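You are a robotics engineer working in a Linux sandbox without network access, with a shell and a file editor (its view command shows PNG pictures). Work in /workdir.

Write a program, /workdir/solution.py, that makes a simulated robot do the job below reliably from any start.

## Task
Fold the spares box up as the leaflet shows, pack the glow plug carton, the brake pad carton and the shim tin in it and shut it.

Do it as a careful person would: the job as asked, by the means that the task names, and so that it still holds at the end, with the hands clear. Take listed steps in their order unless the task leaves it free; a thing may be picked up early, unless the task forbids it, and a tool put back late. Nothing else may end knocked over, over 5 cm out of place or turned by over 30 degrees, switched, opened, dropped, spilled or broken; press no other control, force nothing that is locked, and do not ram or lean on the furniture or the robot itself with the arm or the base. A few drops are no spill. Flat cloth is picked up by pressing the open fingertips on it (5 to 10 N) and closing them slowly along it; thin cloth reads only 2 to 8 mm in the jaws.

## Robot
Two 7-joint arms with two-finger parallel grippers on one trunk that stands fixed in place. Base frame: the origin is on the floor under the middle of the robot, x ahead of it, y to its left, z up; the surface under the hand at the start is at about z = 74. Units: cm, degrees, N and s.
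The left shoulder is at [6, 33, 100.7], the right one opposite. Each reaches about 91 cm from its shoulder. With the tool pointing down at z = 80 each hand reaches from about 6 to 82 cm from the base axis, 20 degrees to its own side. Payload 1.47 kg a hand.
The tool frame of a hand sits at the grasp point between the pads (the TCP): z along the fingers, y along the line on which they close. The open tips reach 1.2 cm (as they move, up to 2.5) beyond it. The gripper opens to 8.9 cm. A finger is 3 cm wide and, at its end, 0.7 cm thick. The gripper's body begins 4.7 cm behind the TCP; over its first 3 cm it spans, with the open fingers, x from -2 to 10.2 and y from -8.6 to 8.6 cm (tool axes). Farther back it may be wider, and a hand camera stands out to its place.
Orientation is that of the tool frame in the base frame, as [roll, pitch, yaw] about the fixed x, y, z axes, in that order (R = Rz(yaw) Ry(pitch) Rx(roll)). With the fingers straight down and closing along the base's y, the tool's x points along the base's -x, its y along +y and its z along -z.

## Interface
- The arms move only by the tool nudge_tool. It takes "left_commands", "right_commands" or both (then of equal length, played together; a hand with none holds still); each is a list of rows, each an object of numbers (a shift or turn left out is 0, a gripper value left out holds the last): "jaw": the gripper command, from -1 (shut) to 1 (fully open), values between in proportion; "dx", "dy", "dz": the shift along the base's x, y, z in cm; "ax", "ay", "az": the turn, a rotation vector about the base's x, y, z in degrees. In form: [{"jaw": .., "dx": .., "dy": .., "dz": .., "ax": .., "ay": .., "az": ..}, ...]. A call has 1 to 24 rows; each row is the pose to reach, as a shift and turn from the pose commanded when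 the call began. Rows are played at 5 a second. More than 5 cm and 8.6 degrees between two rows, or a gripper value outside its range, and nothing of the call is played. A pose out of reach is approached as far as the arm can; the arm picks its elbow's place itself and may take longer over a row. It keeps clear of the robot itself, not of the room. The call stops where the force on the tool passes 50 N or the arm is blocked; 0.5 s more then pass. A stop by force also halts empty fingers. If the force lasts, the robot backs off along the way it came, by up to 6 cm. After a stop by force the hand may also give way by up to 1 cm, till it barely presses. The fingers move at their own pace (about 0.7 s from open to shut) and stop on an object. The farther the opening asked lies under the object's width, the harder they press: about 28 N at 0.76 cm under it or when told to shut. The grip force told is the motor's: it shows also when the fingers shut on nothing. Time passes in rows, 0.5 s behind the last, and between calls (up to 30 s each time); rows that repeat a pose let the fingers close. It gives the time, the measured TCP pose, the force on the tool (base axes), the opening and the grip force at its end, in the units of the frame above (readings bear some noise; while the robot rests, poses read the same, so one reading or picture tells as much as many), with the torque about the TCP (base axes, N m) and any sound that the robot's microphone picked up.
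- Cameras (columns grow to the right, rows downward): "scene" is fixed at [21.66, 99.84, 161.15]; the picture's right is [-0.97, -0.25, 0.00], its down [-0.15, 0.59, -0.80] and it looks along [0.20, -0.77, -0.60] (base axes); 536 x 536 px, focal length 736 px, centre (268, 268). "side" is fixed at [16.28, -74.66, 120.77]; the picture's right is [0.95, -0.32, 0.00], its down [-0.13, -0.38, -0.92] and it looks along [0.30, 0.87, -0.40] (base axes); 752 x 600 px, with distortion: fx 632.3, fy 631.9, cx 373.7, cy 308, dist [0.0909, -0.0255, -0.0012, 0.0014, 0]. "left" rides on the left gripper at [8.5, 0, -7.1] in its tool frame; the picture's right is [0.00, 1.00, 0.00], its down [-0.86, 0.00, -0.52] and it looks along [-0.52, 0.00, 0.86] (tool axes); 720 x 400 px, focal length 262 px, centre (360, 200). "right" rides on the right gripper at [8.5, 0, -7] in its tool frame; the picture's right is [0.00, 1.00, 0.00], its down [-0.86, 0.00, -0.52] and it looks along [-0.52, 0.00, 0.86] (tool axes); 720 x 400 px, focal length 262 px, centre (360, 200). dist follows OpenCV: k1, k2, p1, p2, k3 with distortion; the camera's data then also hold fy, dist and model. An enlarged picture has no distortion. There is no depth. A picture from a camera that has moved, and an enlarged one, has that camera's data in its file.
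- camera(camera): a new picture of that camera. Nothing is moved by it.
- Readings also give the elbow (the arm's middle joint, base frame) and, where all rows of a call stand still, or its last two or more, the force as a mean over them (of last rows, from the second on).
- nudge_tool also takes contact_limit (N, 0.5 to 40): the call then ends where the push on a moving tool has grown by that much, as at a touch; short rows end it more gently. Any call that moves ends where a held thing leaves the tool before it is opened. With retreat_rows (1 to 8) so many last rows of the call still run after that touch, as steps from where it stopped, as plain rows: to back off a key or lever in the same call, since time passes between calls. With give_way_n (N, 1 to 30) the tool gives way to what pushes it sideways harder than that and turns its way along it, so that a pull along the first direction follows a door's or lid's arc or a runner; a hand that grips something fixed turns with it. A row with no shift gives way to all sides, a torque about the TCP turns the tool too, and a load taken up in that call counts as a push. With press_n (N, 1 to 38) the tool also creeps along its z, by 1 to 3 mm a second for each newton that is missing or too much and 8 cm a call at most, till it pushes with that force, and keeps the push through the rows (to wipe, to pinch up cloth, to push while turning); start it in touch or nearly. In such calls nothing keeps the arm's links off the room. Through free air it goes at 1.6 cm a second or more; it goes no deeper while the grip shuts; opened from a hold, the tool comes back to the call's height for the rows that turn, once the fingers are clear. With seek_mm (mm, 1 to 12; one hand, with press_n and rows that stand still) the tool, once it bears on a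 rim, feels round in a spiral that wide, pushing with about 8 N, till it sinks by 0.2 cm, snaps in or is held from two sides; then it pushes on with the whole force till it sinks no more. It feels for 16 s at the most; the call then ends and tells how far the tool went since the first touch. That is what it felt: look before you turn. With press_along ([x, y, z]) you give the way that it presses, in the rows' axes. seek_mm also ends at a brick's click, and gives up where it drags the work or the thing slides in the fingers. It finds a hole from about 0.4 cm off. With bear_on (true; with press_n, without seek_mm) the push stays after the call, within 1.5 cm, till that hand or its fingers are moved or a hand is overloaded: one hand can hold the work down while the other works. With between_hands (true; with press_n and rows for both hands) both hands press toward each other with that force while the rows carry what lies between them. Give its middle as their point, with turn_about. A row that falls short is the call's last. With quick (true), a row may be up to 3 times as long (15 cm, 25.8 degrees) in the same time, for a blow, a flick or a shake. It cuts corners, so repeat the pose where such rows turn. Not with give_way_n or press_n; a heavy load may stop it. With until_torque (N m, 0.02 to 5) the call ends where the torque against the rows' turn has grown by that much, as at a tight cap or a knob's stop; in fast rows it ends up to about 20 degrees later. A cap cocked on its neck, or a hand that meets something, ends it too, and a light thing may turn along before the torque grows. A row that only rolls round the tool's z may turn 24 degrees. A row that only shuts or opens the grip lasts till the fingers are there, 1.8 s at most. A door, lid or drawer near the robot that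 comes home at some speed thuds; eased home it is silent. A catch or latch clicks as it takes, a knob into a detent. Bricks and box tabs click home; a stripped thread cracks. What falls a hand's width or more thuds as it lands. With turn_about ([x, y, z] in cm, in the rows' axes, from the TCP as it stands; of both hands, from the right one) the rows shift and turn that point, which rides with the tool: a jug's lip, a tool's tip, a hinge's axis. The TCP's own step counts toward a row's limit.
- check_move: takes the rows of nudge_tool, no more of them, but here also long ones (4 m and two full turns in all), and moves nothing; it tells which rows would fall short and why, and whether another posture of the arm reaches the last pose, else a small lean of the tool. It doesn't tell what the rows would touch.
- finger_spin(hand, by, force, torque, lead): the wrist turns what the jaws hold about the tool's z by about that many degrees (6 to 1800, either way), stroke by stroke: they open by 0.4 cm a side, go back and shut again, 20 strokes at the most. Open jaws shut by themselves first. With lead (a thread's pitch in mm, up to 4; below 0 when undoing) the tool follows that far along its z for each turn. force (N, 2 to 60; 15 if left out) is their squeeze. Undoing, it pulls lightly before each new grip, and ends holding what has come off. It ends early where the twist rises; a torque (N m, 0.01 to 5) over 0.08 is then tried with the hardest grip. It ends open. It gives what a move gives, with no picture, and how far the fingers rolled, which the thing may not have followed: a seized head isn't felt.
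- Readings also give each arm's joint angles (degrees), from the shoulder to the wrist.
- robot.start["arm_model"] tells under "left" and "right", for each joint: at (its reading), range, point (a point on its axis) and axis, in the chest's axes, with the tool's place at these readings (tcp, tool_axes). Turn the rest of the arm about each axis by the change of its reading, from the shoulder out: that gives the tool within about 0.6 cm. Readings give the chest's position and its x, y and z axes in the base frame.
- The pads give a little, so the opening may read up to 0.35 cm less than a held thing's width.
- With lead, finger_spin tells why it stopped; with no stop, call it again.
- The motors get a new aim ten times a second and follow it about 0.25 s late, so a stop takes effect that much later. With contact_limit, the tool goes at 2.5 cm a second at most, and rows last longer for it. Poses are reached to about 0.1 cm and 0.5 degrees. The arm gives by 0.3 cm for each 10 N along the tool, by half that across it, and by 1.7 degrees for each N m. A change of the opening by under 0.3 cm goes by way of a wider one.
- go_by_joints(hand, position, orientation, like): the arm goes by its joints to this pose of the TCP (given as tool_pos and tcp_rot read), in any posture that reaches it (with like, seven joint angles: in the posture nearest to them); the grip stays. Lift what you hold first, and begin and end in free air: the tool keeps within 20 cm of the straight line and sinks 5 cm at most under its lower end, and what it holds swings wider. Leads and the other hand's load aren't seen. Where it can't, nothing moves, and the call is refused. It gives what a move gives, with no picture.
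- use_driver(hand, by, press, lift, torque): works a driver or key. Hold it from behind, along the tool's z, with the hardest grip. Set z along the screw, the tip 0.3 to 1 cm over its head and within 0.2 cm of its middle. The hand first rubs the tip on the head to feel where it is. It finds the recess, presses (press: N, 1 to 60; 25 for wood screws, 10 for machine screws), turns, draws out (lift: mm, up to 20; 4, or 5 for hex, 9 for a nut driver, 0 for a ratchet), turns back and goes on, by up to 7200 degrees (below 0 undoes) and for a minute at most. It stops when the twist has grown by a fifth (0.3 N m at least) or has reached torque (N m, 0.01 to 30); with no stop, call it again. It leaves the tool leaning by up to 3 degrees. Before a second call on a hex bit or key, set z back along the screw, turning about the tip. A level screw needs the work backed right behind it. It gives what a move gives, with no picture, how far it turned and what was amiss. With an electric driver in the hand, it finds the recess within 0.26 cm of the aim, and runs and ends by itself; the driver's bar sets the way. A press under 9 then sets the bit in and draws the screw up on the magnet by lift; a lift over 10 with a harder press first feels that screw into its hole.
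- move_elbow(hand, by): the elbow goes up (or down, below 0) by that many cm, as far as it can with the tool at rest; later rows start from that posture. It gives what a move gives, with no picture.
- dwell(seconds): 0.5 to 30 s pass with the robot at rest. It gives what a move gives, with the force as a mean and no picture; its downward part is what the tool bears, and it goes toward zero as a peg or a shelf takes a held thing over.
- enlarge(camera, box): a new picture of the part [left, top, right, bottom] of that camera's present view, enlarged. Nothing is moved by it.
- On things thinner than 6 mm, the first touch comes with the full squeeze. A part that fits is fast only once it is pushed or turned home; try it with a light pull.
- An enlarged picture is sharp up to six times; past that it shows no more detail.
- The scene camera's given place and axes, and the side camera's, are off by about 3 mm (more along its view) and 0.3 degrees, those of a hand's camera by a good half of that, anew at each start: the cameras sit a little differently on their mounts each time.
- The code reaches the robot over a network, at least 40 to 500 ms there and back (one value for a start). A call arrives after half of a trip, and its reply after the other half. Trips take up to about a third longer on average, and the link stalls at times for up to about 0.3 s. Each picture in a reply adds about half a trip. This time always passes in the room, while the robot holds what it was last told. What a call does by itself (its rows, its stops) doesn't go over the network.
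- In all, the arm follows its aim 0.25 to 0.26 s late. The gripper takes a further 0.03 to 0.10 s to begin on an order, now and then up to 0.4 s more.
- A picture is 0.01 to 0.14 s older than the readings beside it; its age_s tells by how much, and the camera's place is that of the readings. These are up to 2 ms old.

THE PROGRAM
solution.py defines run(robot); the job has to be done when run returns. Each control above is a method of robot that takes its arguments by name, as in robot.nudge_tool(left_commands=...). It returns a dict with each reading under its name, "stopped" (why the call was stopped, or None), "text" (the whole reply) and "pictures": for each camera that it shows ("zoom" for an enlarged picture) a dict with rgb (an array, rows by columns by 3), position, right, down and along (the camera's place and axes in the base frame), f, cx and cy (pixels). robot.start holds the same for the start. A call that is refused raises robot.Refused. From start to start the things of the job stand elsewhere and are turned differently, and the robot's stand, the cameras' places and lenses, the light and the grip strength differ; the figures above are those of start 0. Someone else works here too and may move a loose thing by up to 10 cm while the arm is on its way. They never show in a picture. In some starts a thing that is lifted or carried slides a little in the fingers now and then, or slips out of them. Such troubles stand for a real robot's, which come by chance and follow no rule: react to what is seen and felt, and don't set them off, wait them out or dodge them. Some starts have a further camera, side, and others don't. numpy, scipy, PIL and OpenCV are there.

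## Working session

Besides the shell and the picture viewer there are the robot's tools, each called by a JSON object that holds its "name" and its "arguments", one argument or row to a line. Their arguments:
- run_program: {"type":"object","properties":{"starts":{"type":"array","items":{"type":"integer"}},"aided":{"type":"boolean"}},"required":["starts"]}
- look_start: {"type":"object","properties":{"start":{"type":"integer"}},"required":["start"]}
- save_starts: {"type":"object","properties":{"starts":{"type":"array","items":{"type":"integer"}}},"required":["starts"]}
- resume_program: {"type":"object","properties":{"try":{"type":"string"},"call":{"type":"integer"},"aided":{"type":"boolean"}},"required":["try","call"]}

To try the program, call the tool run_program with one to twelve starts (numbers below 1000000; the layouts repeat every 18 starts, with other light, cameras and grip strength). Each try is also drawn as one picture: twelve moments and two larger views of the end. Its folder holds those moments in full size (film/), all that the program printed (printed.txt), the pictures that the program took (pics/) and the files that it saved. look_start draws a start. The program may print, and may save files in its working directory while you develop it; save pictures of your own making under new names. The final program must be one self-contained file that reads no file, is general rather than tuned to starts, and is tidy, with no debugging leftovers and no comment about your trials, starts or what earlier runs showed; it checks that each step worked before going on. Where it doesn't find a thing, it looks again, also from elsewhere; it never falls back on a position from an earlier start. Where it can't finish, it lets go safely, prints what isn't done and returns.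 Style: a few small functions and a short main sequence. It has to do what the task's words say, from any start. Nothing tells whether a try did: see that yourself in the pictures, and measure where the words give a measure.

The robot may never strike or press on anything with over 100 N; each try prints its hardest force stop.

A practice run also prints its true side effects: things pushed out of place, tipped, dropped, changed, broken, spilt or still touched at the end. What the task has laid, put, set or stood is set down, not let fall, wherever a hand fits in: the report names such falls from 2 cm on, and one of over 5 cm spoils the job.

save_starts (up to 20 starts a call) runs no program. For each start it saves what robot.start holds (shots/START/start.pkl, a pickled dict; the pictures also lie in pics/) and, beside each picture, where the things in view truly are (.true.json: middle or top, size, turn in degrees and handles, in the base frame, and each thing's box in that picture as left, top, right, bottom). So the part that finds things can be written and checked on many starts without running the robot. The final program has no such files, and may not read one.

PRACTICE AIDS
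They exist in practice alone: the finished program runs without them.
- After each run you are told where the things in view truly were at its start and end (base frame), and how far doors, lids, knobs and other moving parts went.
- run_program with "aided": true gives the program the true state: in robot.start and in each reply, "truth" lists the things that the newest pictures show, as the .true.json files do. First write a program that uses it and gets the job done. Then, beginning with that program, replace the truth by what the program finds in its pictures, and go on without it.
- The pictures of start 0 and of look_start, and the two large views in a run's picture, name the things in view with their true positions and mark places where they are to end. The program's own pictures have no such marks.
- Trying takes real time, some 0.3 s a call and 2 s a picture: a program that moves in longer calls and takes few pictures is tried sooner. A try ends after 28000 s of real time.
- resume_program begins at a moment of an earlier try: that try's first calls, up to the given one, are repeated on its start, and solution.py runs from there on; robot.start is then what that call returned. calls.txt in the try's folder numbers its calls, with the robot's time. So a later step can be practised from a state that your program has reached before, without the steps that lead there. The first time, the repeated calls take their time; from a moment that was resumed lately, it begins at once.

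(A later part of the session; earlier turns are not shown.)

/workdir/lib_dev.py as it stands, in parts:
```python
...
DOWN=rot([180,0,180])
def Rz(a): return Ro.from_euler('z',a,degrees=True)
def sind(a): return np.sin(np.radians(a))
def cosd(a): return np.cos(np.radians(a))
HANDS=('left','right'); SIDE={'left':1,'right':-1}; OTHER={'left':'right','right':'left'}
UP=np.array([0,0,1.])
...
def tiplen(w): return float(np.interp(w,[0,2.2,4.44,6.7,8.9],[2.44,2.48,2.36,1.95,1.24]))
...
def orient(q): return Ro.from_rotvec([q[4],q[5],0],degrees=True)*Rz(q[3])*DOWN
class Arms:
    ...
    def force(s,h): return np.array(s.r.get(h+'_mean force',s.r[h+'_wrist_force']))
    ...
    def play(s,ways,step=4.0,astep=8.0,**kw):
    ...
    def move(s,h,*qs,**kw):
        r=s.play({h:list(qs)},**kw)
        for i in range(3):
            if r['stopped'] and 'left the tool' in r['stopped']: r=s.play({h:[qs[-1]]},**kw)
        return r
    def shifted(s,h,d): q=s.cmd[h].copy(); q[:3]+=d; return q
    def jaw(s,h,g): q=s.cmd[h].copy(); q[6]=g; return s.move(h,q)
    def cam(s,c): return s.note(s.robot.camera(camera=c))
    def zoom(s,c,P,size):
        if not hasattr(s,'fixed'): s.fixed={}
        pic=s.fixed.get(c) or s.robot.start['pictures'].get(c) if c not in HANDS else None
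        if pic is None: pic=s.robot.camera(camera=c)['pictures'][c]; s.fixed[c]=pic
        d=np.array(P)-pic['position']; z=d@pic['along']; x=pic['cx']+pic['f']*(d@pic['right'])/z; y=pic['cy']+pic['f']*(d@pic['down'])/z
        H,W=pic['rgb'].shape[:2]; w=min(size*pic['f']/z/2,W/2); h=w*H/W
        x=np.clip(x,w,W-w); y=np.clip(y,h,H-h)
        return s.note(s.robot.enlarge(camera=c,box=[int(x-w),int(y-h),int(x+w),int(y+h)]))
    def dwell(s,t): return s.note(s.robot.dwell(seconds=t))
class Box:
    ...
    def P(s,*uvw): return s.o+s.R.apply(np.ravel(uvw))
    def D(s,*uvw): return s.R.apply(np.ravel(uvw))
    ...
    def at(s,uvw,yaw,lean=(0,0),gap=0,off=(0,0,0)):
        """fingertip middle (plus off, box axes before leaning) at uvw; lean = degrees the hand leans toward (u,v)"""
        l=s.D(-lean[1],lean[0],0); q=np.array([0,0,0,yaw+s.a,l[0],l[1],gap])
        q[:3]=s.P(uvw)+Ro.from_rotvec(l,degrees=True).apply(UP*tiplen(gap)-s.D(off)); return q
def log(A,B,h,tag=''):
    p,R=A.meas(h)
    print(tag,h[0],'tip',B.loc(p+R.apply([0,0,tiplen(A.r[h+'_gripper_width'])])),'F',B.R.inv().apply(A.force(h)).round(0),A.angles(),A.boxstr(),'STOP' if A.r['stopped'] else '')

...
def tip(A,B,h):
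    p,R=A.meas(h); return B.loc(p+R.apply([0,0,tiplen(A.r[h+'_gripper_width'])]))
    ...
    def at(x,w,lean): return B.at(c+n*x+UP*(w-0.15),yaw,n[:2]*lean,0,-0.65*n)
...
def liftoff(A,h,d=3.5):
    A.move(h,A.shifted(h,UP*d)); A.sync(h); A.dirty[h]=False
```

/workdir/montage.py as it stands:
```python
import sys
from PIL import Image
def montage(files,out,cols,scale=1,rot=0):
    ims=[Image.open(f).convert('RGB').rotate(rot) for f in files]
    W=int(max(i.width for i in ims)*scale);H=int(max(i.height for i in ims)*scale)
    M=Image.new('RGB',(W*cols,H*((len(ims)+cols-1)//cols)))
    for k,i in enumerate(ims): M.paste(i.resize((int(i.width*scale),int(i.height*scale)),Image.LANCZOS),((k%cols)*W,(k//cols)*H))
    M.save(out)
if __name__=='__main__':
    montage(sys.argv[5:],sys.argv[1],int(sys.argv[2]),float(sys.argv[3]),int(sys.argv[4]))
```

{"name": "resume_program", "arguments": {
  "try": "033_start0",
  "call": 228,
  "aided": true
}}

```text
start 0: the program ran to its end; ended at 443 s after 49 calls; force stops 0; side effects: spares box front is still touched; spares box lid is still touched; picture: runs/034_start0/film.png
truly, at the start (base frame, cm): spares box middle [42.0, -3.0, 74.1], turned -86.0 degrees; glow plug carton middle [30.9, 18.3, 74.9], turned -6.0 degrees; spares box inside top [42.2, -3.0, 74.3], turned -86.0 degrees; brake pad carton middle [39.6, 17.0, 74.9], turned -138.0 degrees; shim tin middle [38.9, -19.8, 74.9], turned -121.0 degrees; spares box right side middle [42.7, -12.8, 74.1], turned to 0.0 degrees (shut 90.0, open 0.0); spares box right back ear middle [52.0, -12.1, 74.1], turned to 0.0 degrees (shut 90.0, open 0.0); spares box right front ear middle [33.2, -13.4, 74.1], turned to -0.0 degrees (shut 90.0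, open 0.0); spares box back wall middle [51.3, -2.4, 74.1], turned to -0.0 degrees (shut 90.0, open 0.0); spares box front wall middle [32.7, -3.7, 74.1], turned to -0.0 degrees (shut 90.0, open 0.0); spares box wall top middle [30.3, -3.8, 74.1], turned to -0.0 degrees (shut 90.0, open 0.0); spares box right lid wing middle [61.0, -10.5, 74.1], turned to 0.0 degrees (shut 90.0, open 0.0); spares box inner wall middle [27.8, -4.0, 74.1], turned to 0.0 degrees (shut 90.0, open 0.0); spares box lid middle [60.1, -1.8, 74.1], turned to 0.0 degrees (shut 90.0, open 0.0); spares box left side middle [41.4, 6.8, 74.1], turned to 0.0 degrees (shut 90.0, open 0.0); spares box left back ear middle [50.6, 7.4, 74.1], turned to 0.0 degrees (shut 90.0, open 0.0)
truly, at the end (base frame, cm): spares box middle [36.3, -2.5, 74.1], turned -66.0 degrees; glow plug carton middle [30.9, 18.3, 74.9], turned -6.0 degrees; spares box inside top [36.5, -2.5, 74.3], turned -66.0 degrees; brake pad carton middle [39.6, 17.0, 74.9], turned -138.0 degrees; shim tin middle [38.9, -19.8, 74.9], turned -121.0 degrees; spares box front wall middle [29.8, -5.5, 76.3], turned to 89.3 degrees (shut 90.0, open 0.0); spares box wall top middle [30.1, -5.3, 78.5], turned to 89.1 degrees (shut 90.0, open 0.0); spares box inner wall middle [30.4, -5.2, 76.3], turned to 90.0 degrees (shut 90.0, open 0.0); spares box left front ear middle [28.1, -0.8, 76.3], turned to 89.5 degrees (shut 90.0, open 0.0); spares box right front ear middle [32.1, -9.9, 76.3], turned to 89.5 degrees (shut 90.0, open 0.0); spares box lid flap middle [33.8, -3.7, 85.7], turned to 97.4 degrees (shut 90.0, open 0.0); spares box left lid wing middle [35.3, 4.5, 81.7], turned to 102.3 degrees (shut 90.0, open 0.0); spares box lid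 middle [39.2, -1.3, 82.7], turned to 61.6 degrees (shut 90.0, open 0.0); spares box left side middle [33.2, 4.5, 76.3], turned to 89.1 degrees (shut 90.0, open 0.0); spares box right side middle [39.5, -9.6, 76.3], turned to 89.2 degrees (shut 90.0, open 0.0); spares box left back ear middle [40.5, 5.0, 76.3], turned to 88.5 degrees (shut 90.0, open 0.0)
truly, parts that move: spares box right side turns from 90 (shut) to 0 (open) degrees: 0 at the start, 0 to 89.3 on the way, 89.2 at the end; spares box right back ear turns from 90 (shut) to 0 (open) degrees: 0 at the start, 0 to 89.6 on the way, 89.6 at the end; spares box right front ear turns from 90 (shut) to 0 (open) degrees: -0 at the start, -0 to 90.1 on the way, 89.5 at the end; spares box back wall turns from 90 (shut) to 0 (open) degrees: -0 at the start, -1.5 to 91.3 on the way, 90.6 at the end; spares box front wall turns from 90 (shut) to 0 (open) degrees: -0 at the start, -0 to 90.6 on the way, 89.3 at the end; spares box wall top turns from 90 (shut) to 0 (open) degrees: -0 at the start, -0 to 89.3 on the way, 89.1 at the end; spares box right lid wing turns from 90 (shut) to 0 (open) degrees: 0 at the start, 0 to 94.2 on the way, 94.2 at the end; spares box inner wall turns from 90 (shut) to 0 (open) degrees: 0 at the start, 0 to 102.6 on the way, 90 at the end
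 l tip [14.92  5.57  4.4 ] F [ 1. -0. -0.] LS=89 RS=89 RF=90 LB=90 FW=90 WT=79 IW=102 BW=43 LW=102 FL=98 box 37.2,-4.3 -86 
 r tip [-6.51 -2.    6.71] F [-0. -0.  0.] IW=100 box 37.0,-4.5 -86 
 r tip [-6.72 -0.05  4.69] F [-0. -1.  1.]  box 36.8,-4.6 -86 STOP
 r tip [-6.53  0.05  4.65] F [-0. -2.  7.]  box 36.9,-4.5 -86 
 r tip [-6.49  0.05  4.64] F [-3. -4. 13.]  box 36.9,-4.5 -86 
 r tip [-6.45  0.06  4.54] F [-4. -5. 20.] WT=89 IW=90 box 36.9,-4.5 -86 
 r tip [-6.54  0.02  7.28] F [ 1.  0. -0.]  box 36.8,-4.5 -86 
 l tip [15.14  5.84  4.34] F [-1.  1.  1.] BW=40 box 36.5,-4.7 -86 
 l tip [11.46  5.71  6.45] F [-0.  0.  0.] BW=64 LID=2 box 36.4,-4.9 -86 t1 
 l tip [8.3  5.73 7.35] F [ 1.  0. -0.] BW=85 LID=4 box 36.4,-4.9 -86 t1 
 l tip [7.03 5.66 8.35] F [2. 2. 1.] BW=91 LID=6 box 36.5,-5.0 -86 t5 
 l tip [5.37 5.82 9.19] F [5. 4. 3.] LB=98 LID=22 box 36.3,-4.9 -85 t10 
 l tip [3.05 5.5  9.18] F [3. 1. 1.] LB=107 LID=42 box 36.3,-4.0 -78 
 l tip [1.   5.59 8.84] F [1. 1. 1.] LB=100 LID=58 box 36.3,-3.5 -74 
 l tip [0.01 5.54 8.09] F [1. 1. 1.] LB=97 LID=68 RW=94 box 36.3,-3.3 -72 
 l tip [-0.99  5.62  7.48] F [1. 0. 1.] LID=76 box 36.3,-3.0 -70 
 l tip [-2.1   5.6   6.82] F [ 0. -0.  2.] LB=94 LID=82 box 36.3,-2.7 -68 
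 l tip [-2.55  5.56  6.44] F [1. 0. 0.] LID=85 box 36.3,-2.7 -68 
 l tip [-2.67  5.51  6.16] F [0. 1. 1.] LID=87 box 36.3,-2.7 -68 
 l tip [-2.74  5.51  5.87] F [-0.  0.  2.] LB=92 LID=90 box 36.3,-2.7 -68 
 l tip [-2.73  5.46 13.93] F [-1.  1. -0.] LB=88 LID=62 box 36.3,-2.5 -66
```

```bash
cd /workdir
ls runs/034_start0/pics | grep png | tr '\n' ' '; python3 - <<'E'
from PIL import Image
import glob
fs=sorted(glob.glob('/workdir/runs/034_start0/pics/*_side.png'))
print(fs[-14:])
ims=[Image.open(f).crop((270,190,560,430)).resize((435,360),Image.LANCZOS) for f in fs[-14:-5]]
M=Image.new('RGB',(435*3,360*3))
for k,i in enumerate(ims): M.paste(i,((k%3)*435,(k//3)*360))
M.save('/workdir/tmp/m.png')
E
python3 montage.py tmp/m2.png 2 0.85 0 $(ls runs/034_start0/pics/*zoom.png | tail -2)
```

```text
274_side.png 275_right.png 277_side.png 279_side.png 283_side.png 286_side.png 288_side.png 290_side.png 292_side.png 294_side.png 296_side.png 298_side.png 300_side.png 302_side.png 305_side.png 307_side.png 309_side.png 311_side.png 313_side.png 315_side.png 317_side.png 319_side.png 321_side.png 322_zoom.png 324_side.png 325_zoom.png ['/workdir/runs/034_start0/pics/296_side.png', '/workdir/runs/034_start0/pics/298_side.png', '/workdir/runs/034_start0/pics/300_side.png', '/workdir/runs/034_start0/pics/302_side.png', '/workdir/runs/034_start0/pics/305_side.png', '/workdir/runs/034_start0/pics/307_side.png', '/workdir/runs/034_start0/pics/309_side.png', '/workdir/runs/034_start0/pics/311_side.png', '/workdir/runs/034_start0/pics/313_side.png', '/workdir/runs/034_start0/pics/315_side.png', '/workdir/runs/034_start0/pics/317_side.png', '/workdir/runs/034_start0/pics/319_side.png', '/workdir/runs/034_start0/pics/321_side.png', '/workdir/runs/034_start0/pics/324_side.png']
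```

View /workdir/tmp/m.png

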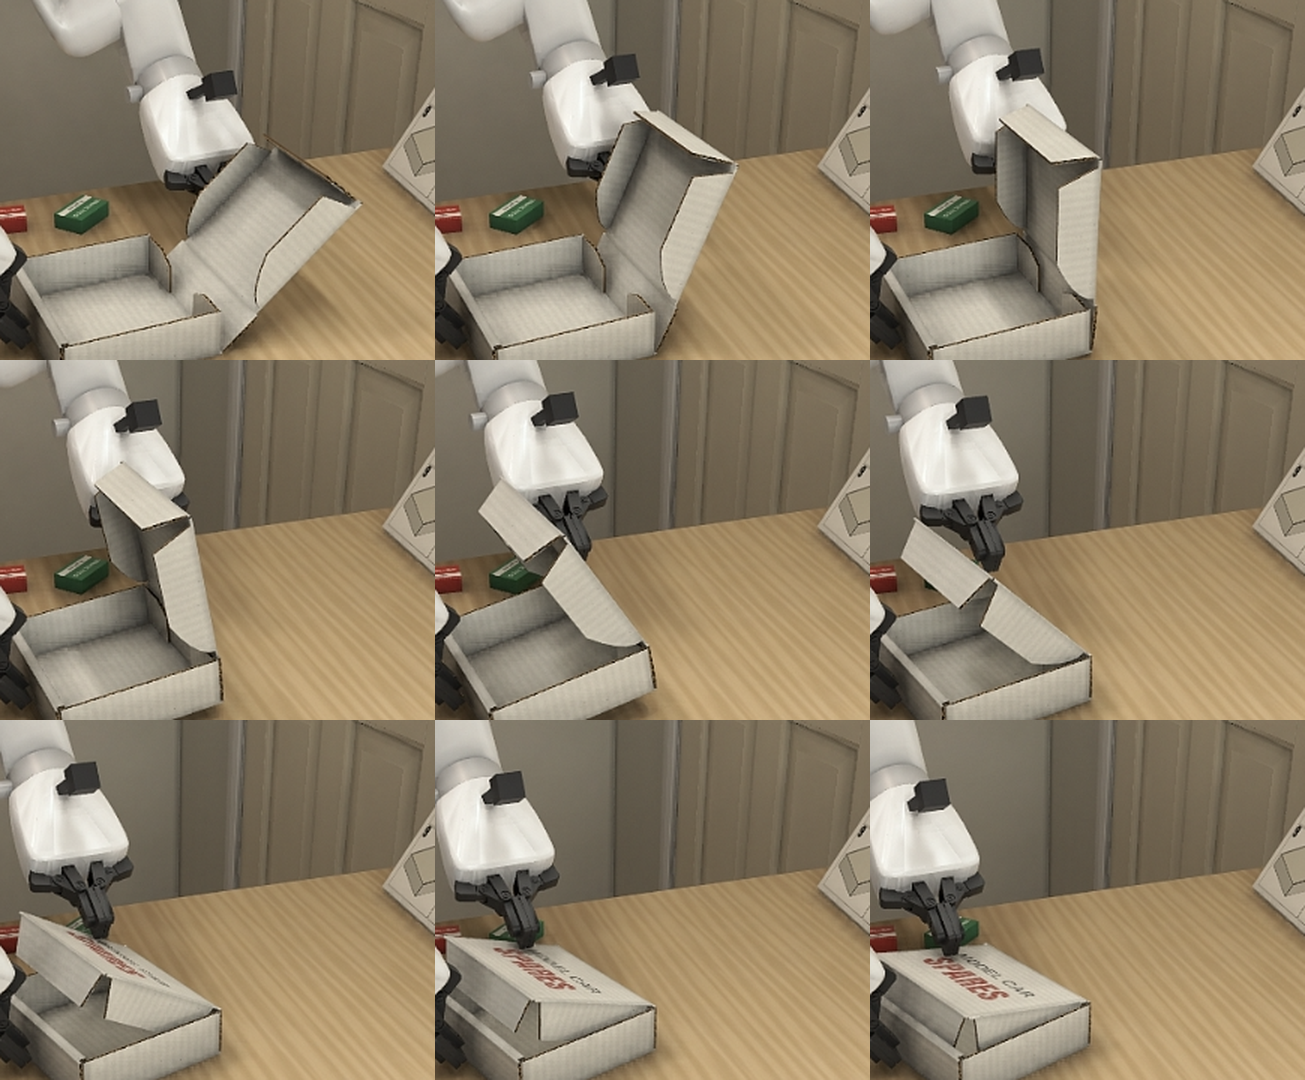

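View /workdir/tmp/m2.png

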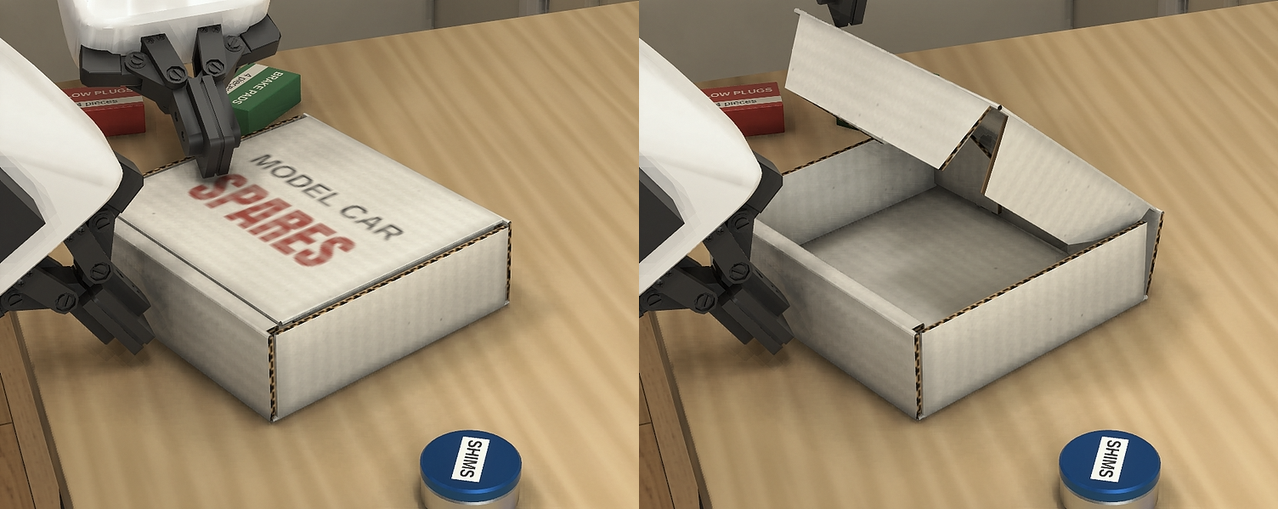

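```bash
cd /workdir
cat >> lib_dev.py <<'E'
def adopt(A,h,yaw,gap):
    A.cmd[h][6]=gap; A.cmd[h][3]=yaw+(A.cmd[h][3]-yaw+180)%360-180; A.dirty[h]=False
def pack(A,B,h,name,uv,width,dyaw=0):
    t=A.T[name]; s=SIDE[h]; c=t['centre']; yaw=t['yaw']+90 if 'tin' not in name else s*90
    yaw=s*110+(yaw-s*110+90)%180-90
    z=74.35+tiplen(width); q=lambda dz,g:np.array([c[0],c[1],z+dz,yaw,0,0,g])
    A.move(h,q(9,width+2.2),q(0,width+2.2)); A.jaw(h,0); A.move(h,q(9,0)); print(name,A.r[h+'_gripper_width'],A.dwell(1)['text'].split('\n')[0],A.force(h))
    p=lambda dz,g:np.array([*B.P(*uv,0)[:2],z+0.3+dz,B.a+s*90+dyaw,0,0,g])
    A.move(h,p(9,0),p(0.5,0)); A.move(h,p(-0.3,0),contact_limit=4,step=0.3); A.jaw(h,width+0.9); liftoff(A,h,9)
E
cat > exp.py <<'E'

def run(robot):
    A=Arms(robot); A.cam('left'); A.cam('side'); B=Box(A)
    h='left'; o='right'; adopt(A,h,94,0); adopt(A,o,-86,3)
    liftoff(A,h); A.move(h,A.shifted(h,UP*4),B.at((15,18,8),90,(0,50)))
    A.move(o,B.at((-6.7,0,6),-90)); A.move(o,B.at((-6.7,0,4),-90),contact_limit=4,step=0.3)
    A.move(o,*[A.cmd[o]]*8,press_n=24,press_along=[0,0,-1]); A.cam('side'); log(A,B,o); liftoff(A,o); A.cam('side'); B=Box(A)
    A.move(o,B.at((-6.8,0,7),-90,gap=3),B.at((-6.8,0,2.2),-90,gap=3)); A.jaw(o,0); log(A,B,o,f"w={A.r['right_gripper_width']}")
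    A.move(o,A.shifted(o,UP*7+B.D(-3,0,0)),step=2); A.cam('side'); B=Box(A); log(A,B,o)
    f=lambda u,w: B.at((u,6,w),90,(0,50))
    A.move(h,B.at((16,15,2),90,(0,50)),B.at((16,9,2),90,(0,50)))
    A.play({h:[B.at((15,7.5,2.5),90,(0,50))],o:[A.shifted(o,-UP*7)]},step=1); A.cam('side'); log(A,B,h)
    for p in [(13.5,4),(11.5,6),(9.5,7.5),(8.3,8.5),(7.3,9),(6.2,9.3)]:
        A.move(h,f(*p),f(*p),step=1); A.cam('side'); log(A,B,h,str(B.R.inv().apply(A.force(o)).round(0)))
    A.zoom('side',B.P(2,0,9),44); A.dwell(5)
    A.move(h,f(9,8),f(13,6),B.at((15,18,6),90,(0,50)),B.at((5,22,10),90)); A.jaw(o,3); liftoff(A,o,7); A.move(o,B.at((-5,-18,10),-90,gap=3)); A.cam('side'); A.cam('scene'); log(A,B,h); B=Box(A)
    pack(A,B,'left','glow plug carton',(-1.6,-4),5.2); pack(A,B,'left','brake pad carton',(-1.4,4),5.6); A.move(h,B.at((0,22,10),90,gap=3))
    pack(A,B,'right','shim tin',(3,0),4.1); A.move(o,B.at((0,-20,12),-90,gap=3)); A.cam('side'); log(A,B,o)
    A.zoom('side',B.P(2,0,9),44)
E
cat lib_dev.py exp.py > solution.py
```

```text
(no output)
```

{"name": "resume_program", "arguments": {
  "try": "029_start0",
  "call": 129,
  "aided": true
}}

```text
start 0: the program ran to its end; ended at 334 s after 67 calls; force stops 1, the hardest at 54 N; side effects: none; picture: runs/035_start0/film.png
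truly, at the start (base frame, cm): spares box middle [42.0, -3.0, 74.1], turned -86.0 degrees; glow plug carton middle [30.9, 18.3, 74.9], turned -6.0 degrees; spares box inside top [42.2, -3.0, 74.3], turned -86.0 degrees; brake pad carton middle [39.6, 17.0, 74.9], turned -138.0 degrees; shim tin middle [38.9, -19.8, 74.9], turned -121.0 degrees; spares box right side middle [42.7, -12.8, 74.1], turned to 0.0 degrees (shut 90.0, open 0.0); spares box right back ear middle [52.0, -12.1, 74.1], turned to 0.0 degrees (shut 90.0, open 0.0); spares box right front ear middle [33.2, -13.4, 74.1], turned to -0.0 degrees (shut 90.0, open 0.0); spares box back wall middle [51.3, -2.4, 74.1], turned to -0.0 degrees (shut 90.0, open 0.0); spares box front wall middle [32.7, -3.7, 74.1], turned to -0.0 degrees (shut 90.0, open 0.0); spares box wall top middle [30.3, -3.8, 74.1], turned to -0.0 degrees (shut 90.0, open 0.0); spares box right lid wing middle [61.0, -10.5, 74.1], turned to 0.0 degrees (shut 90.0, open 0.0); spares box inner wall middle [27.8, -4.0, 74.1], turned to 0.0 degrees (shut 90.0, open 0.0); spares box lid middle [60.1, -1.8, 74.1], turned to 0.0 degrees (shut 90.0, open 0.0); spares box left side middle [41.4, 6.8, 74.1], turned to 0.0 degrees (shut 90.0, open 0.0); spares box left back ear middle [50.6, 7.4, 74.1], turned to 0.0 degrees (shut 90.0, open 0.0)
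truly, at the end (base frame, cm): spares box middle [38.6, -3.2, 74.1], turned -86.0 degrees; glow plug carton middle [36.9, -5.1, 75.2], turned 3.0 degrees; spares box inside top [38.8, -3.2, 74.3], turned -86.0 degrees; brake pad carton middle [37.3, 0.6, 75.2], turned -176.0 degrees; shim tin middle [42.8, -2.9, 75.2], turned -118.0 degrees; spares box right side middle [39.2, -10.8, 76.3], turned to 89.7 degrees (shut 90.0, open 0.0); spares box right lid wing middle [52.0, -11.1, 83.6], turned to -0.0 degrees (shut 90.0, open 0.0); spares box left side middle [38.1, 4.5, 76.3], turned to 89.2 degrees (shut 90.0, open 0.0); spares box left lid wing middle [50.7, 6.5, 83.6], turned to 1.4 degrees (shut 90.0, open 0.0); spares box right back ear middle [46.0, -7.9, 76.3], turned to 85.8 degrees (shut 90.0, open 0.0); spares box right front ear middle [32.2, -8.6, 76.3], turned to 89.5 degrees (shut 90.0, open 0.0); spares box left back ear middle [45.1, 2.5, 76.3], turned to 89.7 degrees (shut 90.0, open 0.0); spares box left front ear middle [31.5, 1.3, 76.3], turned to 89.5 degrees (shut 90.0, open 0.0); spares box wall top middle [31.8, -3.6, 78.5], turned to 88.7 degrees (shut 90.0, open 0.0); spares box lid middle [51.3, -2.3, 83.3], turned to 25.4 degrees (shut 90.0, open 0.0); spares box inner wall middle [32.2, -3.6, 76.3], turned to 90.4 degrees (shut 90.0, open 0.0)
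truly, parts that move: spares box right side turns from 90 (shut) to 0 (open) degrees: 0 at the start, 0 to 90 on the way, 89.7 at the end; spares box right back ear turns from 90 (shut) to 0 (open) degrees: 0 at the start, 0 to 90 on the way, 85.8 at the end; spares box right front ear turns from 90 (shut) to 0 (open) degrees: -0 at the start, -0 to 91 on the way, 89.5 at the end; spares box back wall turns from 90 (shut) to 0 (open) degrees: -0 at the start, -1 to 90.8 on the way, 43.6 at the end; spares box front wall turns from 90 (shut) to 0 (open) degrees: -0 at the start, -0 to 90.7 on the way, 89.3 at the end; spares box wall top turns from 90 (shut) to 0 (open) degrees: -0 at the start, -0 to 90.1 on the way, 88.7 at the end; spares box right lid wing turns from 90 (shut) to 0 (open) degrees: 0 at the start, 0 to 0 on the way, -0 at the end; spares box inner wall turns from 90 (shut) to 0 (open) degrees: 0 at the start, 0 to 104.7 on the way, 90.4 at the end
    heard: click, click
 r tip [-6.29  0.05  3.79] F [-3. -5. 19.] LS=89 RS=90 LF=91 RF=91 LB=90 RB=90 FW=91 WT=90 IW=89 box 41.9,-3.0 -86 
w=0.98 r tip [-6.79 -0.05  2.14] F [-0. -0. -0.] RF=90 IW=91 box 41.6,-3.1 -86 
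 r tip [-6.9  -0.08  9.34] F [-1. -0. -0.] LF=90 box 38.7,-3.2 -86 
 l tip [15.11  7.35  2.32] F [-2.  3. -2.] BW=26 LID=6 LW=5 box 38.9,-3.3 -88 t4 
[-1. -6.  4.] l tip [13.83  6.1   3.87] F [ 1.  6. -3.] BW=44 box 38.8,-3.9 -91 t3 
[-2. -6.  5.] l tip [11.73  5.97  5.82] F [ 1.  5. -3.] BW=64 LID=1 box 38.8,-3.9 -92 t5 
[-4. -6.  8.] l tip [9.78 6.03 7.33] F [ 3.  6. -4.] BW=80 box 38.9,-3.8 -92 t8 
[-5. -6. 10.] l tip [8.81 6.08 8.41] F [ 4.  6. -6.] BW=86 LID=-2 LW=0 box 38.9,-3.8 -91 t11 
[-7. -6. 10.] l tip [7.95 6.21 8.94] F [ 6.  8. -4.] BW=91 LID=2 box 38.9,-3.4 -89 t12 
[-7. -5.  8.] l tip [6.79 6.04 9.51] F [ 6.  6. -2.] LB=92 LID=17 LW=5 box 38.4,-3.1 -86 t5 
 l tip [ 5.23 21.79 10.01] F [ 0. -1. -0.] LB=90 FW=89 LID=26 LW=1 box 38.6,-3.1 -86 
glow plug carton 5.21 time_s: 293.2 [ 0.    0.03 -0.02]
SHORT left stopped in row 8 (right hand): the force on the tool passed its limit at 54 N (the reading []
brake pad carton 5.59 time_s: 311.7 [ 0.01 -0.07 -0.28]
shim tin 4.01 time_s: 326.0 [-0.05 -0.01 -0.24]
 r tip [  0.28 -19.78  11.98] F [1. 1. 0.] RB=86 box 38.6,-3.2 -86
```

```bash
cd /workdir; ls runs/035_start0/pics | grep png | tr '\n' ' '; python3 montage.py tmp/m.png 2 0.85 0 $(ls runs/035_start0/pics/*zoom.png | tail -2); tail -1 runs/035_start0/calls.txt
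```

```text
162_zoom.png 163_left.png 164_side.png 171_side.png 173_side.png 177_side.png 180_side.png 182_side.png 184_side.png 187_side.png 189_side.png 191_side.png 193_side.png 194_side.png 195_zoom.png 202_side.png 203_scene.png 233_side.png 234_zoom.png 196 333.5 s enlarge
```

View /workdir/tmp/m.png

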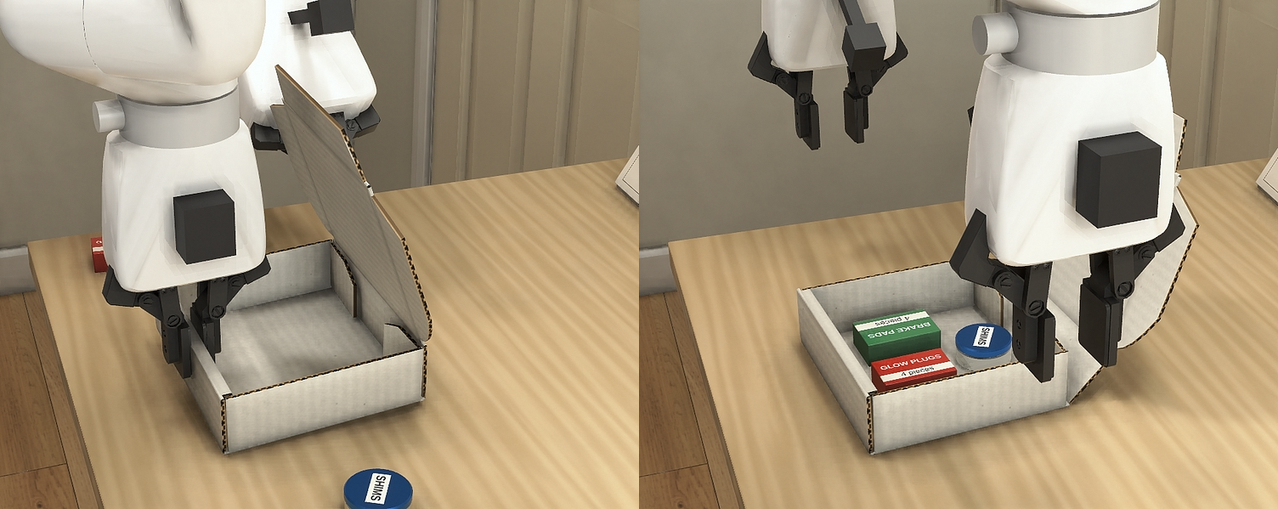

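```bash
cd /workdir
cat >> lib_dev.py <<'E'
def frame(B,tip,U,X,gap,yaw,off=(0,0,0)):
    """tip middle at tip (box axes) less off (tool axes), hand rising along U, camera toward X"""
    z=-B.D(U)/np.linalg.norm(U); x=B.D(X)-z*(B.D(X)@z); x/=np.linalg.norm(x); R=Ro.from_matrix(np.c_[x,np.cross(z,x),z])
    c=np.cross(UP,-z); n=np.linalg.norm(c); l=c[:2]/max(n,1e-9)*np.degrees(np.arctan2(n,-z[2]))
    y=(Ro.from_rotvec([*l,0],degrees=True).inv()*R*DOWN.inv()).as_rotvec(degrees=True)[2]; yaw+=B.a
    return np.array([*(B.P(tip)-z*tiplen(gap)-R.apply(off)),yaw+(y-yaw+180)%360-180,*l,gap])
def lidframe(bw,lid):
    e=bw+lid; return np.array([7.15+4.35*cosd(bw),0,0.15+4.35*sind(bw)]),np.array([cosd(e),0,sind(e)]),np.array([-sind(e),0,cosd(e)])
def wingpose(B,h,bw,lid,th,gap,up=0,tau=20):
    H,a,n=lidframe(bw,lid); o=np.array([0,SIDE[h],0]); d=o*cosd(th)+n*sind(th); U=a*cosd(tau)+d*sind(tau)
    return frame(B,H+o*7.15+a*8+d*2.4+U*up,U,-d,gap,SIDE[h]*(90+th))
def squeezepose(B,h,bw,lid,v,back,s=9.5,d=2.6,toe=6):
    H,a,n=lidframe(bw,lid); o=np.array([0,SIDE[h],0]); U=(UP*cosd(back)+np.array([sind(back),0,0]))*cosd(35)+o*sind(35)
    return frame(B,H+a*s+n*d+o*v,U,np.array([cosd(back),0,-sind(back)])+o*sind(toe),0,SIDE[h]*180,(0,0.65*SIDE[h],0))
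E
cat > exp.py <<'E'

def run(robot):
    A=Arms(robot); A.cam('left'); A.cam('side'); B=Box(A); bw,lid=43.6,25.4
    adopt(A,'left',94,3); adopt(A,'right',-86,3)
    both=lambda f,*ps,**kw: A.play({h:[f(B,h,*p) for p in ps] for h in HANDS},**kw)
    def lg(t=''):
        A.cam('side'); log(A,B,'left',t); log(A,B,'right',f"w {A.r['left_gripper_width']} {A.r['right_gripper_width']}")
    A.play({h:[B.at((12,SIDE[h]*22,20),SIDE[h]*90,gap=5)] for h in HANDS})
    both(wingpose,(bw,lid,0,5,6),(bw,lid,0,5,0),(bw,lid,0,5,0)); both(wingpose,(bw,lid,0,0,0)); lg('pinch'); A.zoom('side',B.P(8,0,12),50)
    for h in HANDS:
        A.move(h,*[wingpose(B,h,bw,lid,t,0) for t in [*np.linspace(0,100,14),100,100]]); lg('roll')
        if h=='right': A.zoom('side',B.P(8,0,12),50)
        A.move(h,*[wingpose(B,h,bw,lid,t,0) for t in np.linspace(100,55,7)])
    both(wingpose,(bw,lid,55,2,0)); both(wingpose,(bw,lid,55,2,6)); lg('off')
    both(squeezepose,(bw,lid,12,20,13),(bw,lid,10.5,20),(bw,lid,8,20),(bw,lid,6.6,20),(bw,lid,6.6,20),step=1.5); lg('sq'); A.zoom('side',B.P(8,0,12),50)
    for p in [(67,34,6.6,5),(90,38,6.6,-10),(91,50,6.6,-15),(91,60,6.6,-20),(91,68,6.6,-20)]:
        both(squeezepose,p,p,step=0.7); lg(str(p))
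    A.zoom('side',B.P(0,0,6),36)
    both(squeezepose,(91,68,9,-20),(91,68,16,-20),step=1.5); lg('rel'); A.dwell(5); lg()
    A.zoom('side',B.P(0,0,6),36)
E
cat lib_dev.py exp.py > solution.py
```

```text
(no output)
```

{"name": "resume_program", "arguments": {
  "try": "035_start0",
  "call": 196,
  "aided": true
}}

```text
start 0: the program ran to its end; ended at 387 s after 39 calls; force stops 1, the hardest at 54 N; side effects: none; picture: runs/036_start0/film.png
truly, at the start (base frame, cm): spares box middle [42.0, -3.0, 74.1], turned -86.0 degrees; glow plug carton middle [30.9, 18.3, 74.9], turned -6.0 degrees; spares box inside top [42.2, -3.0, 74.3], turned -86.0 degrees; brake pad carton middle [39.6, 17.0, 74.9], turned -138.0 degrees; shim tin middle [38.9, -19.8, 74.9], turned -121.0 degrees; spares box right side middle [42.7, -12.8, 74.1], turned to 0.0 degrees (shut 90.0, open 0.0); spares box right back ear middle [52.0, -12.1, 74.1], turned to 0.0 degrees (shut 90.0, open 0.0); spares box right front ear middle [33.2, -13.4, 74.1], turned to -0.0 degrees (shut 90.0, open 0.0); spares box back wall middle [51.3, -2.4, 74.1], turned to -0.0 degrees (shut 90.0, open 0.0); spares box front wall middle [32.7, -3.7, 74.1], turned to -0.0 degrees (shut 90.0, open 0.0); spares box wall top middle [30.3, -3.8, 74.1], turned to -0.0 degrees (shut 90.0, open 0.0); spares box right lid wing middle [61.0, -10.5, 74.1], turned to 0.0 degrees (shut 90.0, open 0.0); spares box inner wall middle [27.8, -4.0, 74.1], turned to 0.0 degrees (shut 90.0, open 0.0); spares box lid middle [60.1, -1.8, 74.1], turned to 0.0 degrees (shut 90.0, open 0.0); spares box left side middle [41.4, 6.8, 74.1], turned to 0.0 degrees (shut 90.0, open 0.0); spares box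 left back ear middle [50.6, 7.4, 74.1], turned to 0.0 degrees (shut 90.0, open 0.0)
truly, at the end (base frame, cm): spares box middle [37.9, -3.2, 74.1], turned -87.0 degrees; glow plug carton middle [36.1, -5.0, 75.2], turned 2.0 degrees; spares box inside top [38.1, -3.1, 74.3], turned -87.0 degrees; brake pad carton middle [36.6, 0.6, 75.2], turned -177.0 degrees; shim tin middle [42.1, -2.9, 75.2], turned -120.0 degrees; spares box left side middle [37.5, 4.5, 76.3], turned to 89.2 degrees (shut 90.0, open 0.0); spares box right side middle [38.4, -10.8, 76.3], turned to 89.6 degrees (shut 90.0, open 0.0); spares box right front ear middle [31.4, -8.5, 76.3], turned to 89.5 degrees (shut 90.0, open 0.0); spares box left back ear middle [44.4, 2.5, 76.3], turned to 89.7 degrees (shut 90.0, open 0.0); spares box right back ear middle [45.1, -8.0, 76.3], turned to 88.5 degrees (shut 90.0, open 0.0); spares box right lid wing middle [49.7, -10.5, 84.2], turned to 58.8 degrees (shut 90.0, open 0.0); spares box left lid wing middle [48.8, 5.6, 84.2], turned to 56.2 degrees (shut 90.0, open 0.0); spares box wall top middle [31.1, -3.6, 78.5], turned to 88.6 degrees (shut 90.0, open 0.0); spares box inner wall middle [31.5, -3.5, 76.3], turned to 90.4 degrees (shut 90.0, open 0.0); spares box front wall middle [30.8, -3.6, 76.3], turned to 89.3 degrees (shut 90.0, open 0.0); spares box back wall middle [46.6, -2.6, 75.7], turned to 44.7 degrees (shut 90.0, open 0.0)
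truly, parts that move: spares box right side turns from 90 (shut) to 0 (open) degrees: 0 at the start, 0 to 90 on the way, 89.6 at the end; spares box right back ear turns from 90 (shut) to 0 (open) degrees: 0 at the start, 0 to 90.4 on the way, 88.5 at the end; spares box right front ear turns from 90 (shut) to 0 (open) degrees: -0 at the start, -0 to 89.5 on the way, 89.5 at the end; spares box back wall turns from 90 (shut) to 0 (open) degrees: -0 at the start, -1 to 90.8 on the way, 44.7 at the end; spares box front wall turns from 90 (shut) to 0 (open) degrees: -0 at the start, -0 to 90.7 on the way, 89.3 at the end; spares box wall top turns from 90 (shut) to 0 (open) degrees: -0 at the start, -0 to 90.1 on the way, 88.6 at the end; spares box right lid wing turns from 90 (shut) to 0 (open) degrees: 0 at the start, 0 to 102.2 on the way, 58.8 at the end; spares box inner wall turns from 90 (shut) to 0 (open) degrees: 0 at the start, 0 to 104.7 on the way, 90.4 at the end
pinch l tip [13.06  9.59 10.54] F [ 1.  0. -0.] LS=89 RS=90 LF=90 RF=90 LB=90 RB=86 BW=44 LID=25 box 38.6,-3.2 -86 
w 0.27 0.28 r tip [13.26 -9.76 10.78] F [-1.  1. -1.]  box 38.6,-3.2 -86 
roll l tip [11.    6.86 11.41] F [-0.  0. -0.] WT=89 LW=100 box 38.7,-3.2 -86 
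w 0.32 0.28 r tip [13.3  -9.75 10.78] F [ 1. -0.  0.]  box 38.7,-3.2 -86 
roll l tip [11.33  8.55 11.23] F [ 1. -1. -1.] LW=54 RW=100 box 38.8,-3.4 -85 
w 0.27 0.33 r tip [11.15 -6.78 11.61] F [-1.  1.  1.]  box 38.8,-3.4 -85 
off l tip [11.87  9.91 17.14] F [-0.  1. -1.] BW=42 LID=26 LW=51 RW=52 box 38.8,-3.4 -85 
w 1.98 1.99 r tip [11.97 -9.83 17.34] F [ 0.  0. -1.]  box 38.8,-3.4 -85 
sq l tip [11.22  7.27 12.44] F [-0.  3.  1.] BW=36 LID=30 LW=102 RW=102 box 38.7,-3.4 -85 
w 0.02 0.01 r tip [11.47 -7.25 12.74] F [ 0. -4.  1.]  box 38.7,-3.4 -85 
(67, 34, 6.6, 5) l tip [ 4.43  7.2  12.55] F [-0.  4. -0.] BW=57 LID=37 LW=99 box 38.3,-3.5 -85 
w 0.02 0.01 r tip [ 4.64 -7.43 12.76] F [ 0. -3.  1.]  box 38.3,-3.5 -85 
(90, 38, 6.6, -10) l tip [-0.63  7.35 10.02] F [-1.  1.  1.] RB=88 LID=46 LW=96 box 38.1,-3.4 -85 
w 0.02 0.01 r tip [-0.63 -7.38 10.13] F [ 0. -4. -1.]  box 38.1,-3.4 -85 
(91, 50, 6.6, -15) l tip [-2.08  7.25  7.92] F [-0.  0. -0.] FW=89 IW=90 LW=56 RW=59 box 38.2,-3.4 -85 
w 0.02 0.01 r tip [-1.76 -7.39  8.31] F [-0.  1.  0.]  box 38.2,-3.4 -85 
(91, 60, 6.6, -20) l tip [-2.51  7.3   6.24] F [ 0.  1. -0.]  box 38.2,-3.4 -85 
w 0.02 0.01 r tip [-2.34 -7.22  6.57] F [ 0.  0. -0.]  box 38.2,-3.4 -85 
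(91, 68, 6.6, -20) l tip [-2.67  7.18  5.09] F [1. 1. 2.]  box 38.2,-3.4 -85 
w 0.02 0.01 r tip [-2.44 -7.28  5.21] F [ 0. -0.  0.]  box 38.2,-3.4 -85 
rel l tip [-2.57 16.52  5.02] F [ 0. -0. -0.]  box 37.9,-3.2 -87 
w 0.02 0.01 r tip [ -2.61 -16.59   5.21] F [ 0.  0. -0.]  box 37.9,-3.2 -87 
 l tip [-2.58 16.51  5.02] F [-0.  0. -0.]  box 37.9,-3.2 -87 
w 0.02 0.01 r tip [ -2.61 -16.59   5.22] F [-0. -0. -0.]  box 37.9,-3.2 -87
```

```bash
cd /workdir
python3 - <<'E'
s=open('lib_dev.py').read()
i=s.index('def squeezepose')
s=s[:i]+'''def squeezepose(B,h,bw,lid,v,back,s=9.5,toe=7):
    H,a,n=lidframe(bw,lid); o=np.array([0,SIDE[h],0]); X=np.array([cosd(back),0,-sind(back)])*cosd(toe)+o*sind(toe)
    up=np.array([sind(back),0,cosd(back)]); U=up*cosd(35)+np.cross(X,up)*-SIDE[h]*sind(35)
    return frame(B,H+a*s+o*v,U,X,0,SIDE[h]*180,(1.2,0.65*SIDE[h],0))
'''
open('lib_dev.py','w').write(s)
E
cat > exp.py <<'E'

def run(robot):
    A=Arms(robot); A.cam('left'); A.cam('side'); B=Box(A); bw,lid=44,26
    adopt(A,'left',184,0); adopt(A,'right',-176,0)
    both=lambda f,*ps,**kw: A.play({h:[f(B,h,*p) for p in ps] for h in HANDS},**kw)
    def lg(t=''):
        A.cam('side'); log(A,B,'left',t); print('   r',tip(A,B,'right'),B.R.inv().apply(A.force('right')).round(0))
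    both(squeezepose,(bw,lid,14,20),(bw,lid,10.5,20)); both(squeezepose,(bw,lid,8,20),(bw,lid,6.6,20),(bw,lid,6.6,20),step=1); lg('sq'); A.zoom('side',B.P(8,0,12),40)
    for p in [(67,34,6.6,-10),(88,42,6.6,-30),(91,50,6.6,-35),(91,60,6.6,-35),(91,68,6.6,-35)]:
        both(squeezepose,p,p,step=0.7); lg(str(p))
    A.zoom('side',B.P(0,0,6),36)
    both(squeezepose,(91,68,9,-35),(91,68,16,-20),step=1.5); lg('rel'); A.dwell(5); lg()
    A.zoom('side',B.P(0,0,6),36)
E
cat lib_dev.py exp.py > solution.py; tail -1 runs/036_start0/calls.txt; python3 - <<'E'
exec(open('/workdir/lib_dev.py').read())
class B0(Box):
    def __init__(s): s.o=np.zeros(3); s.a=0; s.R=Rz(0)
for h in HANDS:
    q=squeezepose(B0(),h,44,26,7.3,0); print(q, orient(q).as_matrix())
E
```

```text
235 386.5 s enlarge
[ 12.1    9.07  13.72 187.   -34.74  -4.27   0.  ] [[ 0.99  0.1   0.07]
 [ 0.12 -0.81 -0.57]
 [ 0.    0.57 -0.82]]
[  12.1    -9.07   13.72 -187.     34.74   -4.27    0.  ] [[ 0.99 -0.1   0.07]
 [-0.12 -0.81  0.57]
 [ 0.   -0.57 -0.82]]
```

{"name": "resume_program", "arguments": {
  "try": "036_start0",
  "call": 235,
  "aided": true
}}

```text
start 0: the program ran to its end; ended at 411 s after 23 calls; force stops 0; side effects: none; picture: runs/037_start0/film.png
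truly, at the start (base frame, cm): spares box middle [42.0, -3.0, 74.1], turned -86.0 degrees; glow plug carton middle [30.9, 18.3, 74.9], turned -6.0 degrees; spares box inside top [42.2, -3.0, 74.3], turned -86.0 degrees; brake pad carton middle [39.6, 17.0, 74.9], turned -138.0 degrees; shim tin middle [38.9, -19.8, 74.9], turned -121.0 degrees; spares box right side middle [42.7, -12.8, 74.1], turned to 0.0 degrees (shut 90.0, open 0.0); spares box right back ear middle [52.0, -12.1, 74.1], turned to 0.0 degrees (shut 90.0, open 0.0); spares box right front ear middle [33.2, -13.4, 74.1], turned to -0.0 degrees (shut 90.0, open 0.0); spares box back wall middle [51.3, -2.4, 74.1], turned to -0.0 degrees (shut 90.0, open 0.0); spares box front wall middle [32.7, -3.7, 74.1], turned to -0.0 degrees (shut 90.0, open 0.0); spares box wall top middle [30.3, -3.8, 74.1], turned to -0.0 degrees (shut 90.0, open 0.0); spares box right lid wing middle [61.0, -10.5, 74.1], turned to 0.0 degrees (shut 90.0, open 0.0); spares box inner wall middle [27.8, -4.0, 74.1], turned to 0.0 degrees (shut 90.0, open 0.0); spares box lid middle [60.1, -1.8, 74.1], turned to 0.0 degrees (shut 90.0, open 0.0); spares box left side middle [41.4, 6.8, 74.1], turned to 0.0 degrees (shut 90.0, open 0.0); spares box left back ear middle [50.6, 7.4, 74.1], turned to 0.0 degrees (shut 90.0, open 0.0)
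truly, at the end (base frame, cm): spares box middle [37.5, -3.2, 74.1], turned -87.0 degrees; glow plug carton middle [35.6, -5.1, 75.2], turned 2.0 degrees; spares box inside top [37.7, -3.2, 74.3], turned -87.0 degrees; brake pad carton middle [36.2, 0.5, 75.2], turned -177.0 degrees; shim tin middle [41.7, -3.0, 75.2], turned -120.0 degrees; spares box left side middle [37.2, 4.5, 76.3], turned to 88.9 degrees (shut 90.0, open 0.0); spares box right side middle [37.9, -10.8, 76.3], turned to 89.5 degrees (shut 90.0, open 0.0); spares box right front ear middle [30.9, -8.5, 76.3], turned to 89.5 degrees (shut 90.0, open 0.0); spares box right lid wing middle [49.0, -10.6, 84.2], turned to 60.8 degrees (shut 90.0, open 0.0); spares box right back ear middle [44.6, -8.1, 76.3], turned to 89.4 degrees (shut 90.0, open 0.0); spares box left back ear middle [44.1, 2.4, 76.3], turned to 89.6 degrees (shut 90.0, open 0.0); spares box left lid wing middle [48.1, 5.2, 84.2], turned to 67.3 degrees (shut 90.0, open 0.0); spares box wall top middle [30.7, -3.5, 78.5], turned to 88.6 degrees (shut 90.0, open 0.0); spares box inner wall middle [31.1, -3.5, 76.3], turned to 90.5 degrees (shut 90.0, open 0.0); spares box front wall middle [30.3, -3.5, 76.3], turned to 89.3 degrees (shut 90.0, open 0.0); spares box back wall middle [46.2, -2.8, 75.7], turned to 44.1 degrees (shut 90.0, open 0.0)
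truly, parts that move: spares box right side turns from 90 (shut) to 0 (open) degrees: 0 at the start, 0 to 89.7 on the way, 89.5 at the end; spares box right back ear turns from 90 (shut) to 0 (open) degrees: 0 at the start, 0 to 89.4 on the way, 89.4 at the end; spares box right front ear turns from 90 (shut) to 0 (open) degrees: -0 at the start, -0 to 89.5 on the way, 89.5 at the end; spares box back wall turns from 90 (shut) to 0 (open) degrees: -0 at the start, -0 to 75 on the way, 44.1 at the end; spares box front wall turns from 90 (shut) to 0 (open) degrees: -0 at the start, -0 to 89.3 on the way, 89.3 at the end; spares box wall top turns from 90 (shut) to 0 (open) degrees: -0 at the start, -0 to 88.7 on the way, 88.6 at the end; spares box right lid wing turns from 90 (shut) to 0 (open) degrees: 0 at the start, 0 to 104 on the way, 60.8 at the end; spares box inner wall turns from 90 (shut) to 0 (open) degrees: 0 at the start, 0 to 90.5 on the way, 90.5 at the end
sq l tip [12.21  7.52 12.28] F [-1.  8. -0.] LS=89 RS=90 RF=90 LB=90 RB=88 WT=89 BW=43 LID=24 LW=107 RW=101 box 38.0,-2.8 -88 
   r [12.46 -7.51 12.39] [ 1. -7. -0.]
(67, 34, 6.6, -10) l tip [ 5.96  7.42 12.89] F [ 1.  8. -1.] BW=62 LID=36 LW=110 RW=104 box 37.7,-2.7 -88 t1 
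   r [ 6.15 -7.42 13.01] [ 0. -9.  2.]
(88, 42, 6.6, -30) l tip [ 0.29  7.34 10.72] F [ 0.  8. -0.] IW=90 LID=47 LW=113 box 37.3,-2.9 -88 
   r [ 0.59 -7.36 10.85] [-0. -8.  1.]
(91, 50, 6.6, -35) l tip [-1.15  7.37  9.42] F [-1.  5.  1.] LID=51 box 37.4,-3.0 -88 
   r [-0.83 -7.26  9.5 ] [-1. -7.  1.]
(91, 60, 6.6, -35) l tip [-2.01  7.35  8.1 ] F [ 1.  5. -0.] FW=89 LID=57 box 37.4,-2.9 -88 
   r [-1.8  -7.14  8.12] [-1. -5.  1.]
(91, 68, 6.6, -35) l tip [-2.77  7.27  6.83] F [-1.  4.  1.] LID=61 LW=115 box 37.5,-2.9 -88 
   r [-2.49 -7.08  6.82] [ 0. -5.  0.]
rel l tip [-2.91 16.52  7.25] F [-1. -1.  0.] BW=44 LW=67 RW=61 box 37.5,-3.2 -87 
   r [ -2.59 -16.61   7.33] [ 1. -0. -0.]
 l tip [-2.95 16.51  7.25] F [-0. -0. -0.]  box 37.5,-3.2 -87 
   r [ -2.59 -16.6    7.32] [ 0.  0. -0.]
```

```bash
cd /workdir; python3 montage.py tmp/m.png 2 0.85 0 $(ls runs/037_start0/pics/*zoom.png | tail -3 | head -2)
```

```text
(no output)
```

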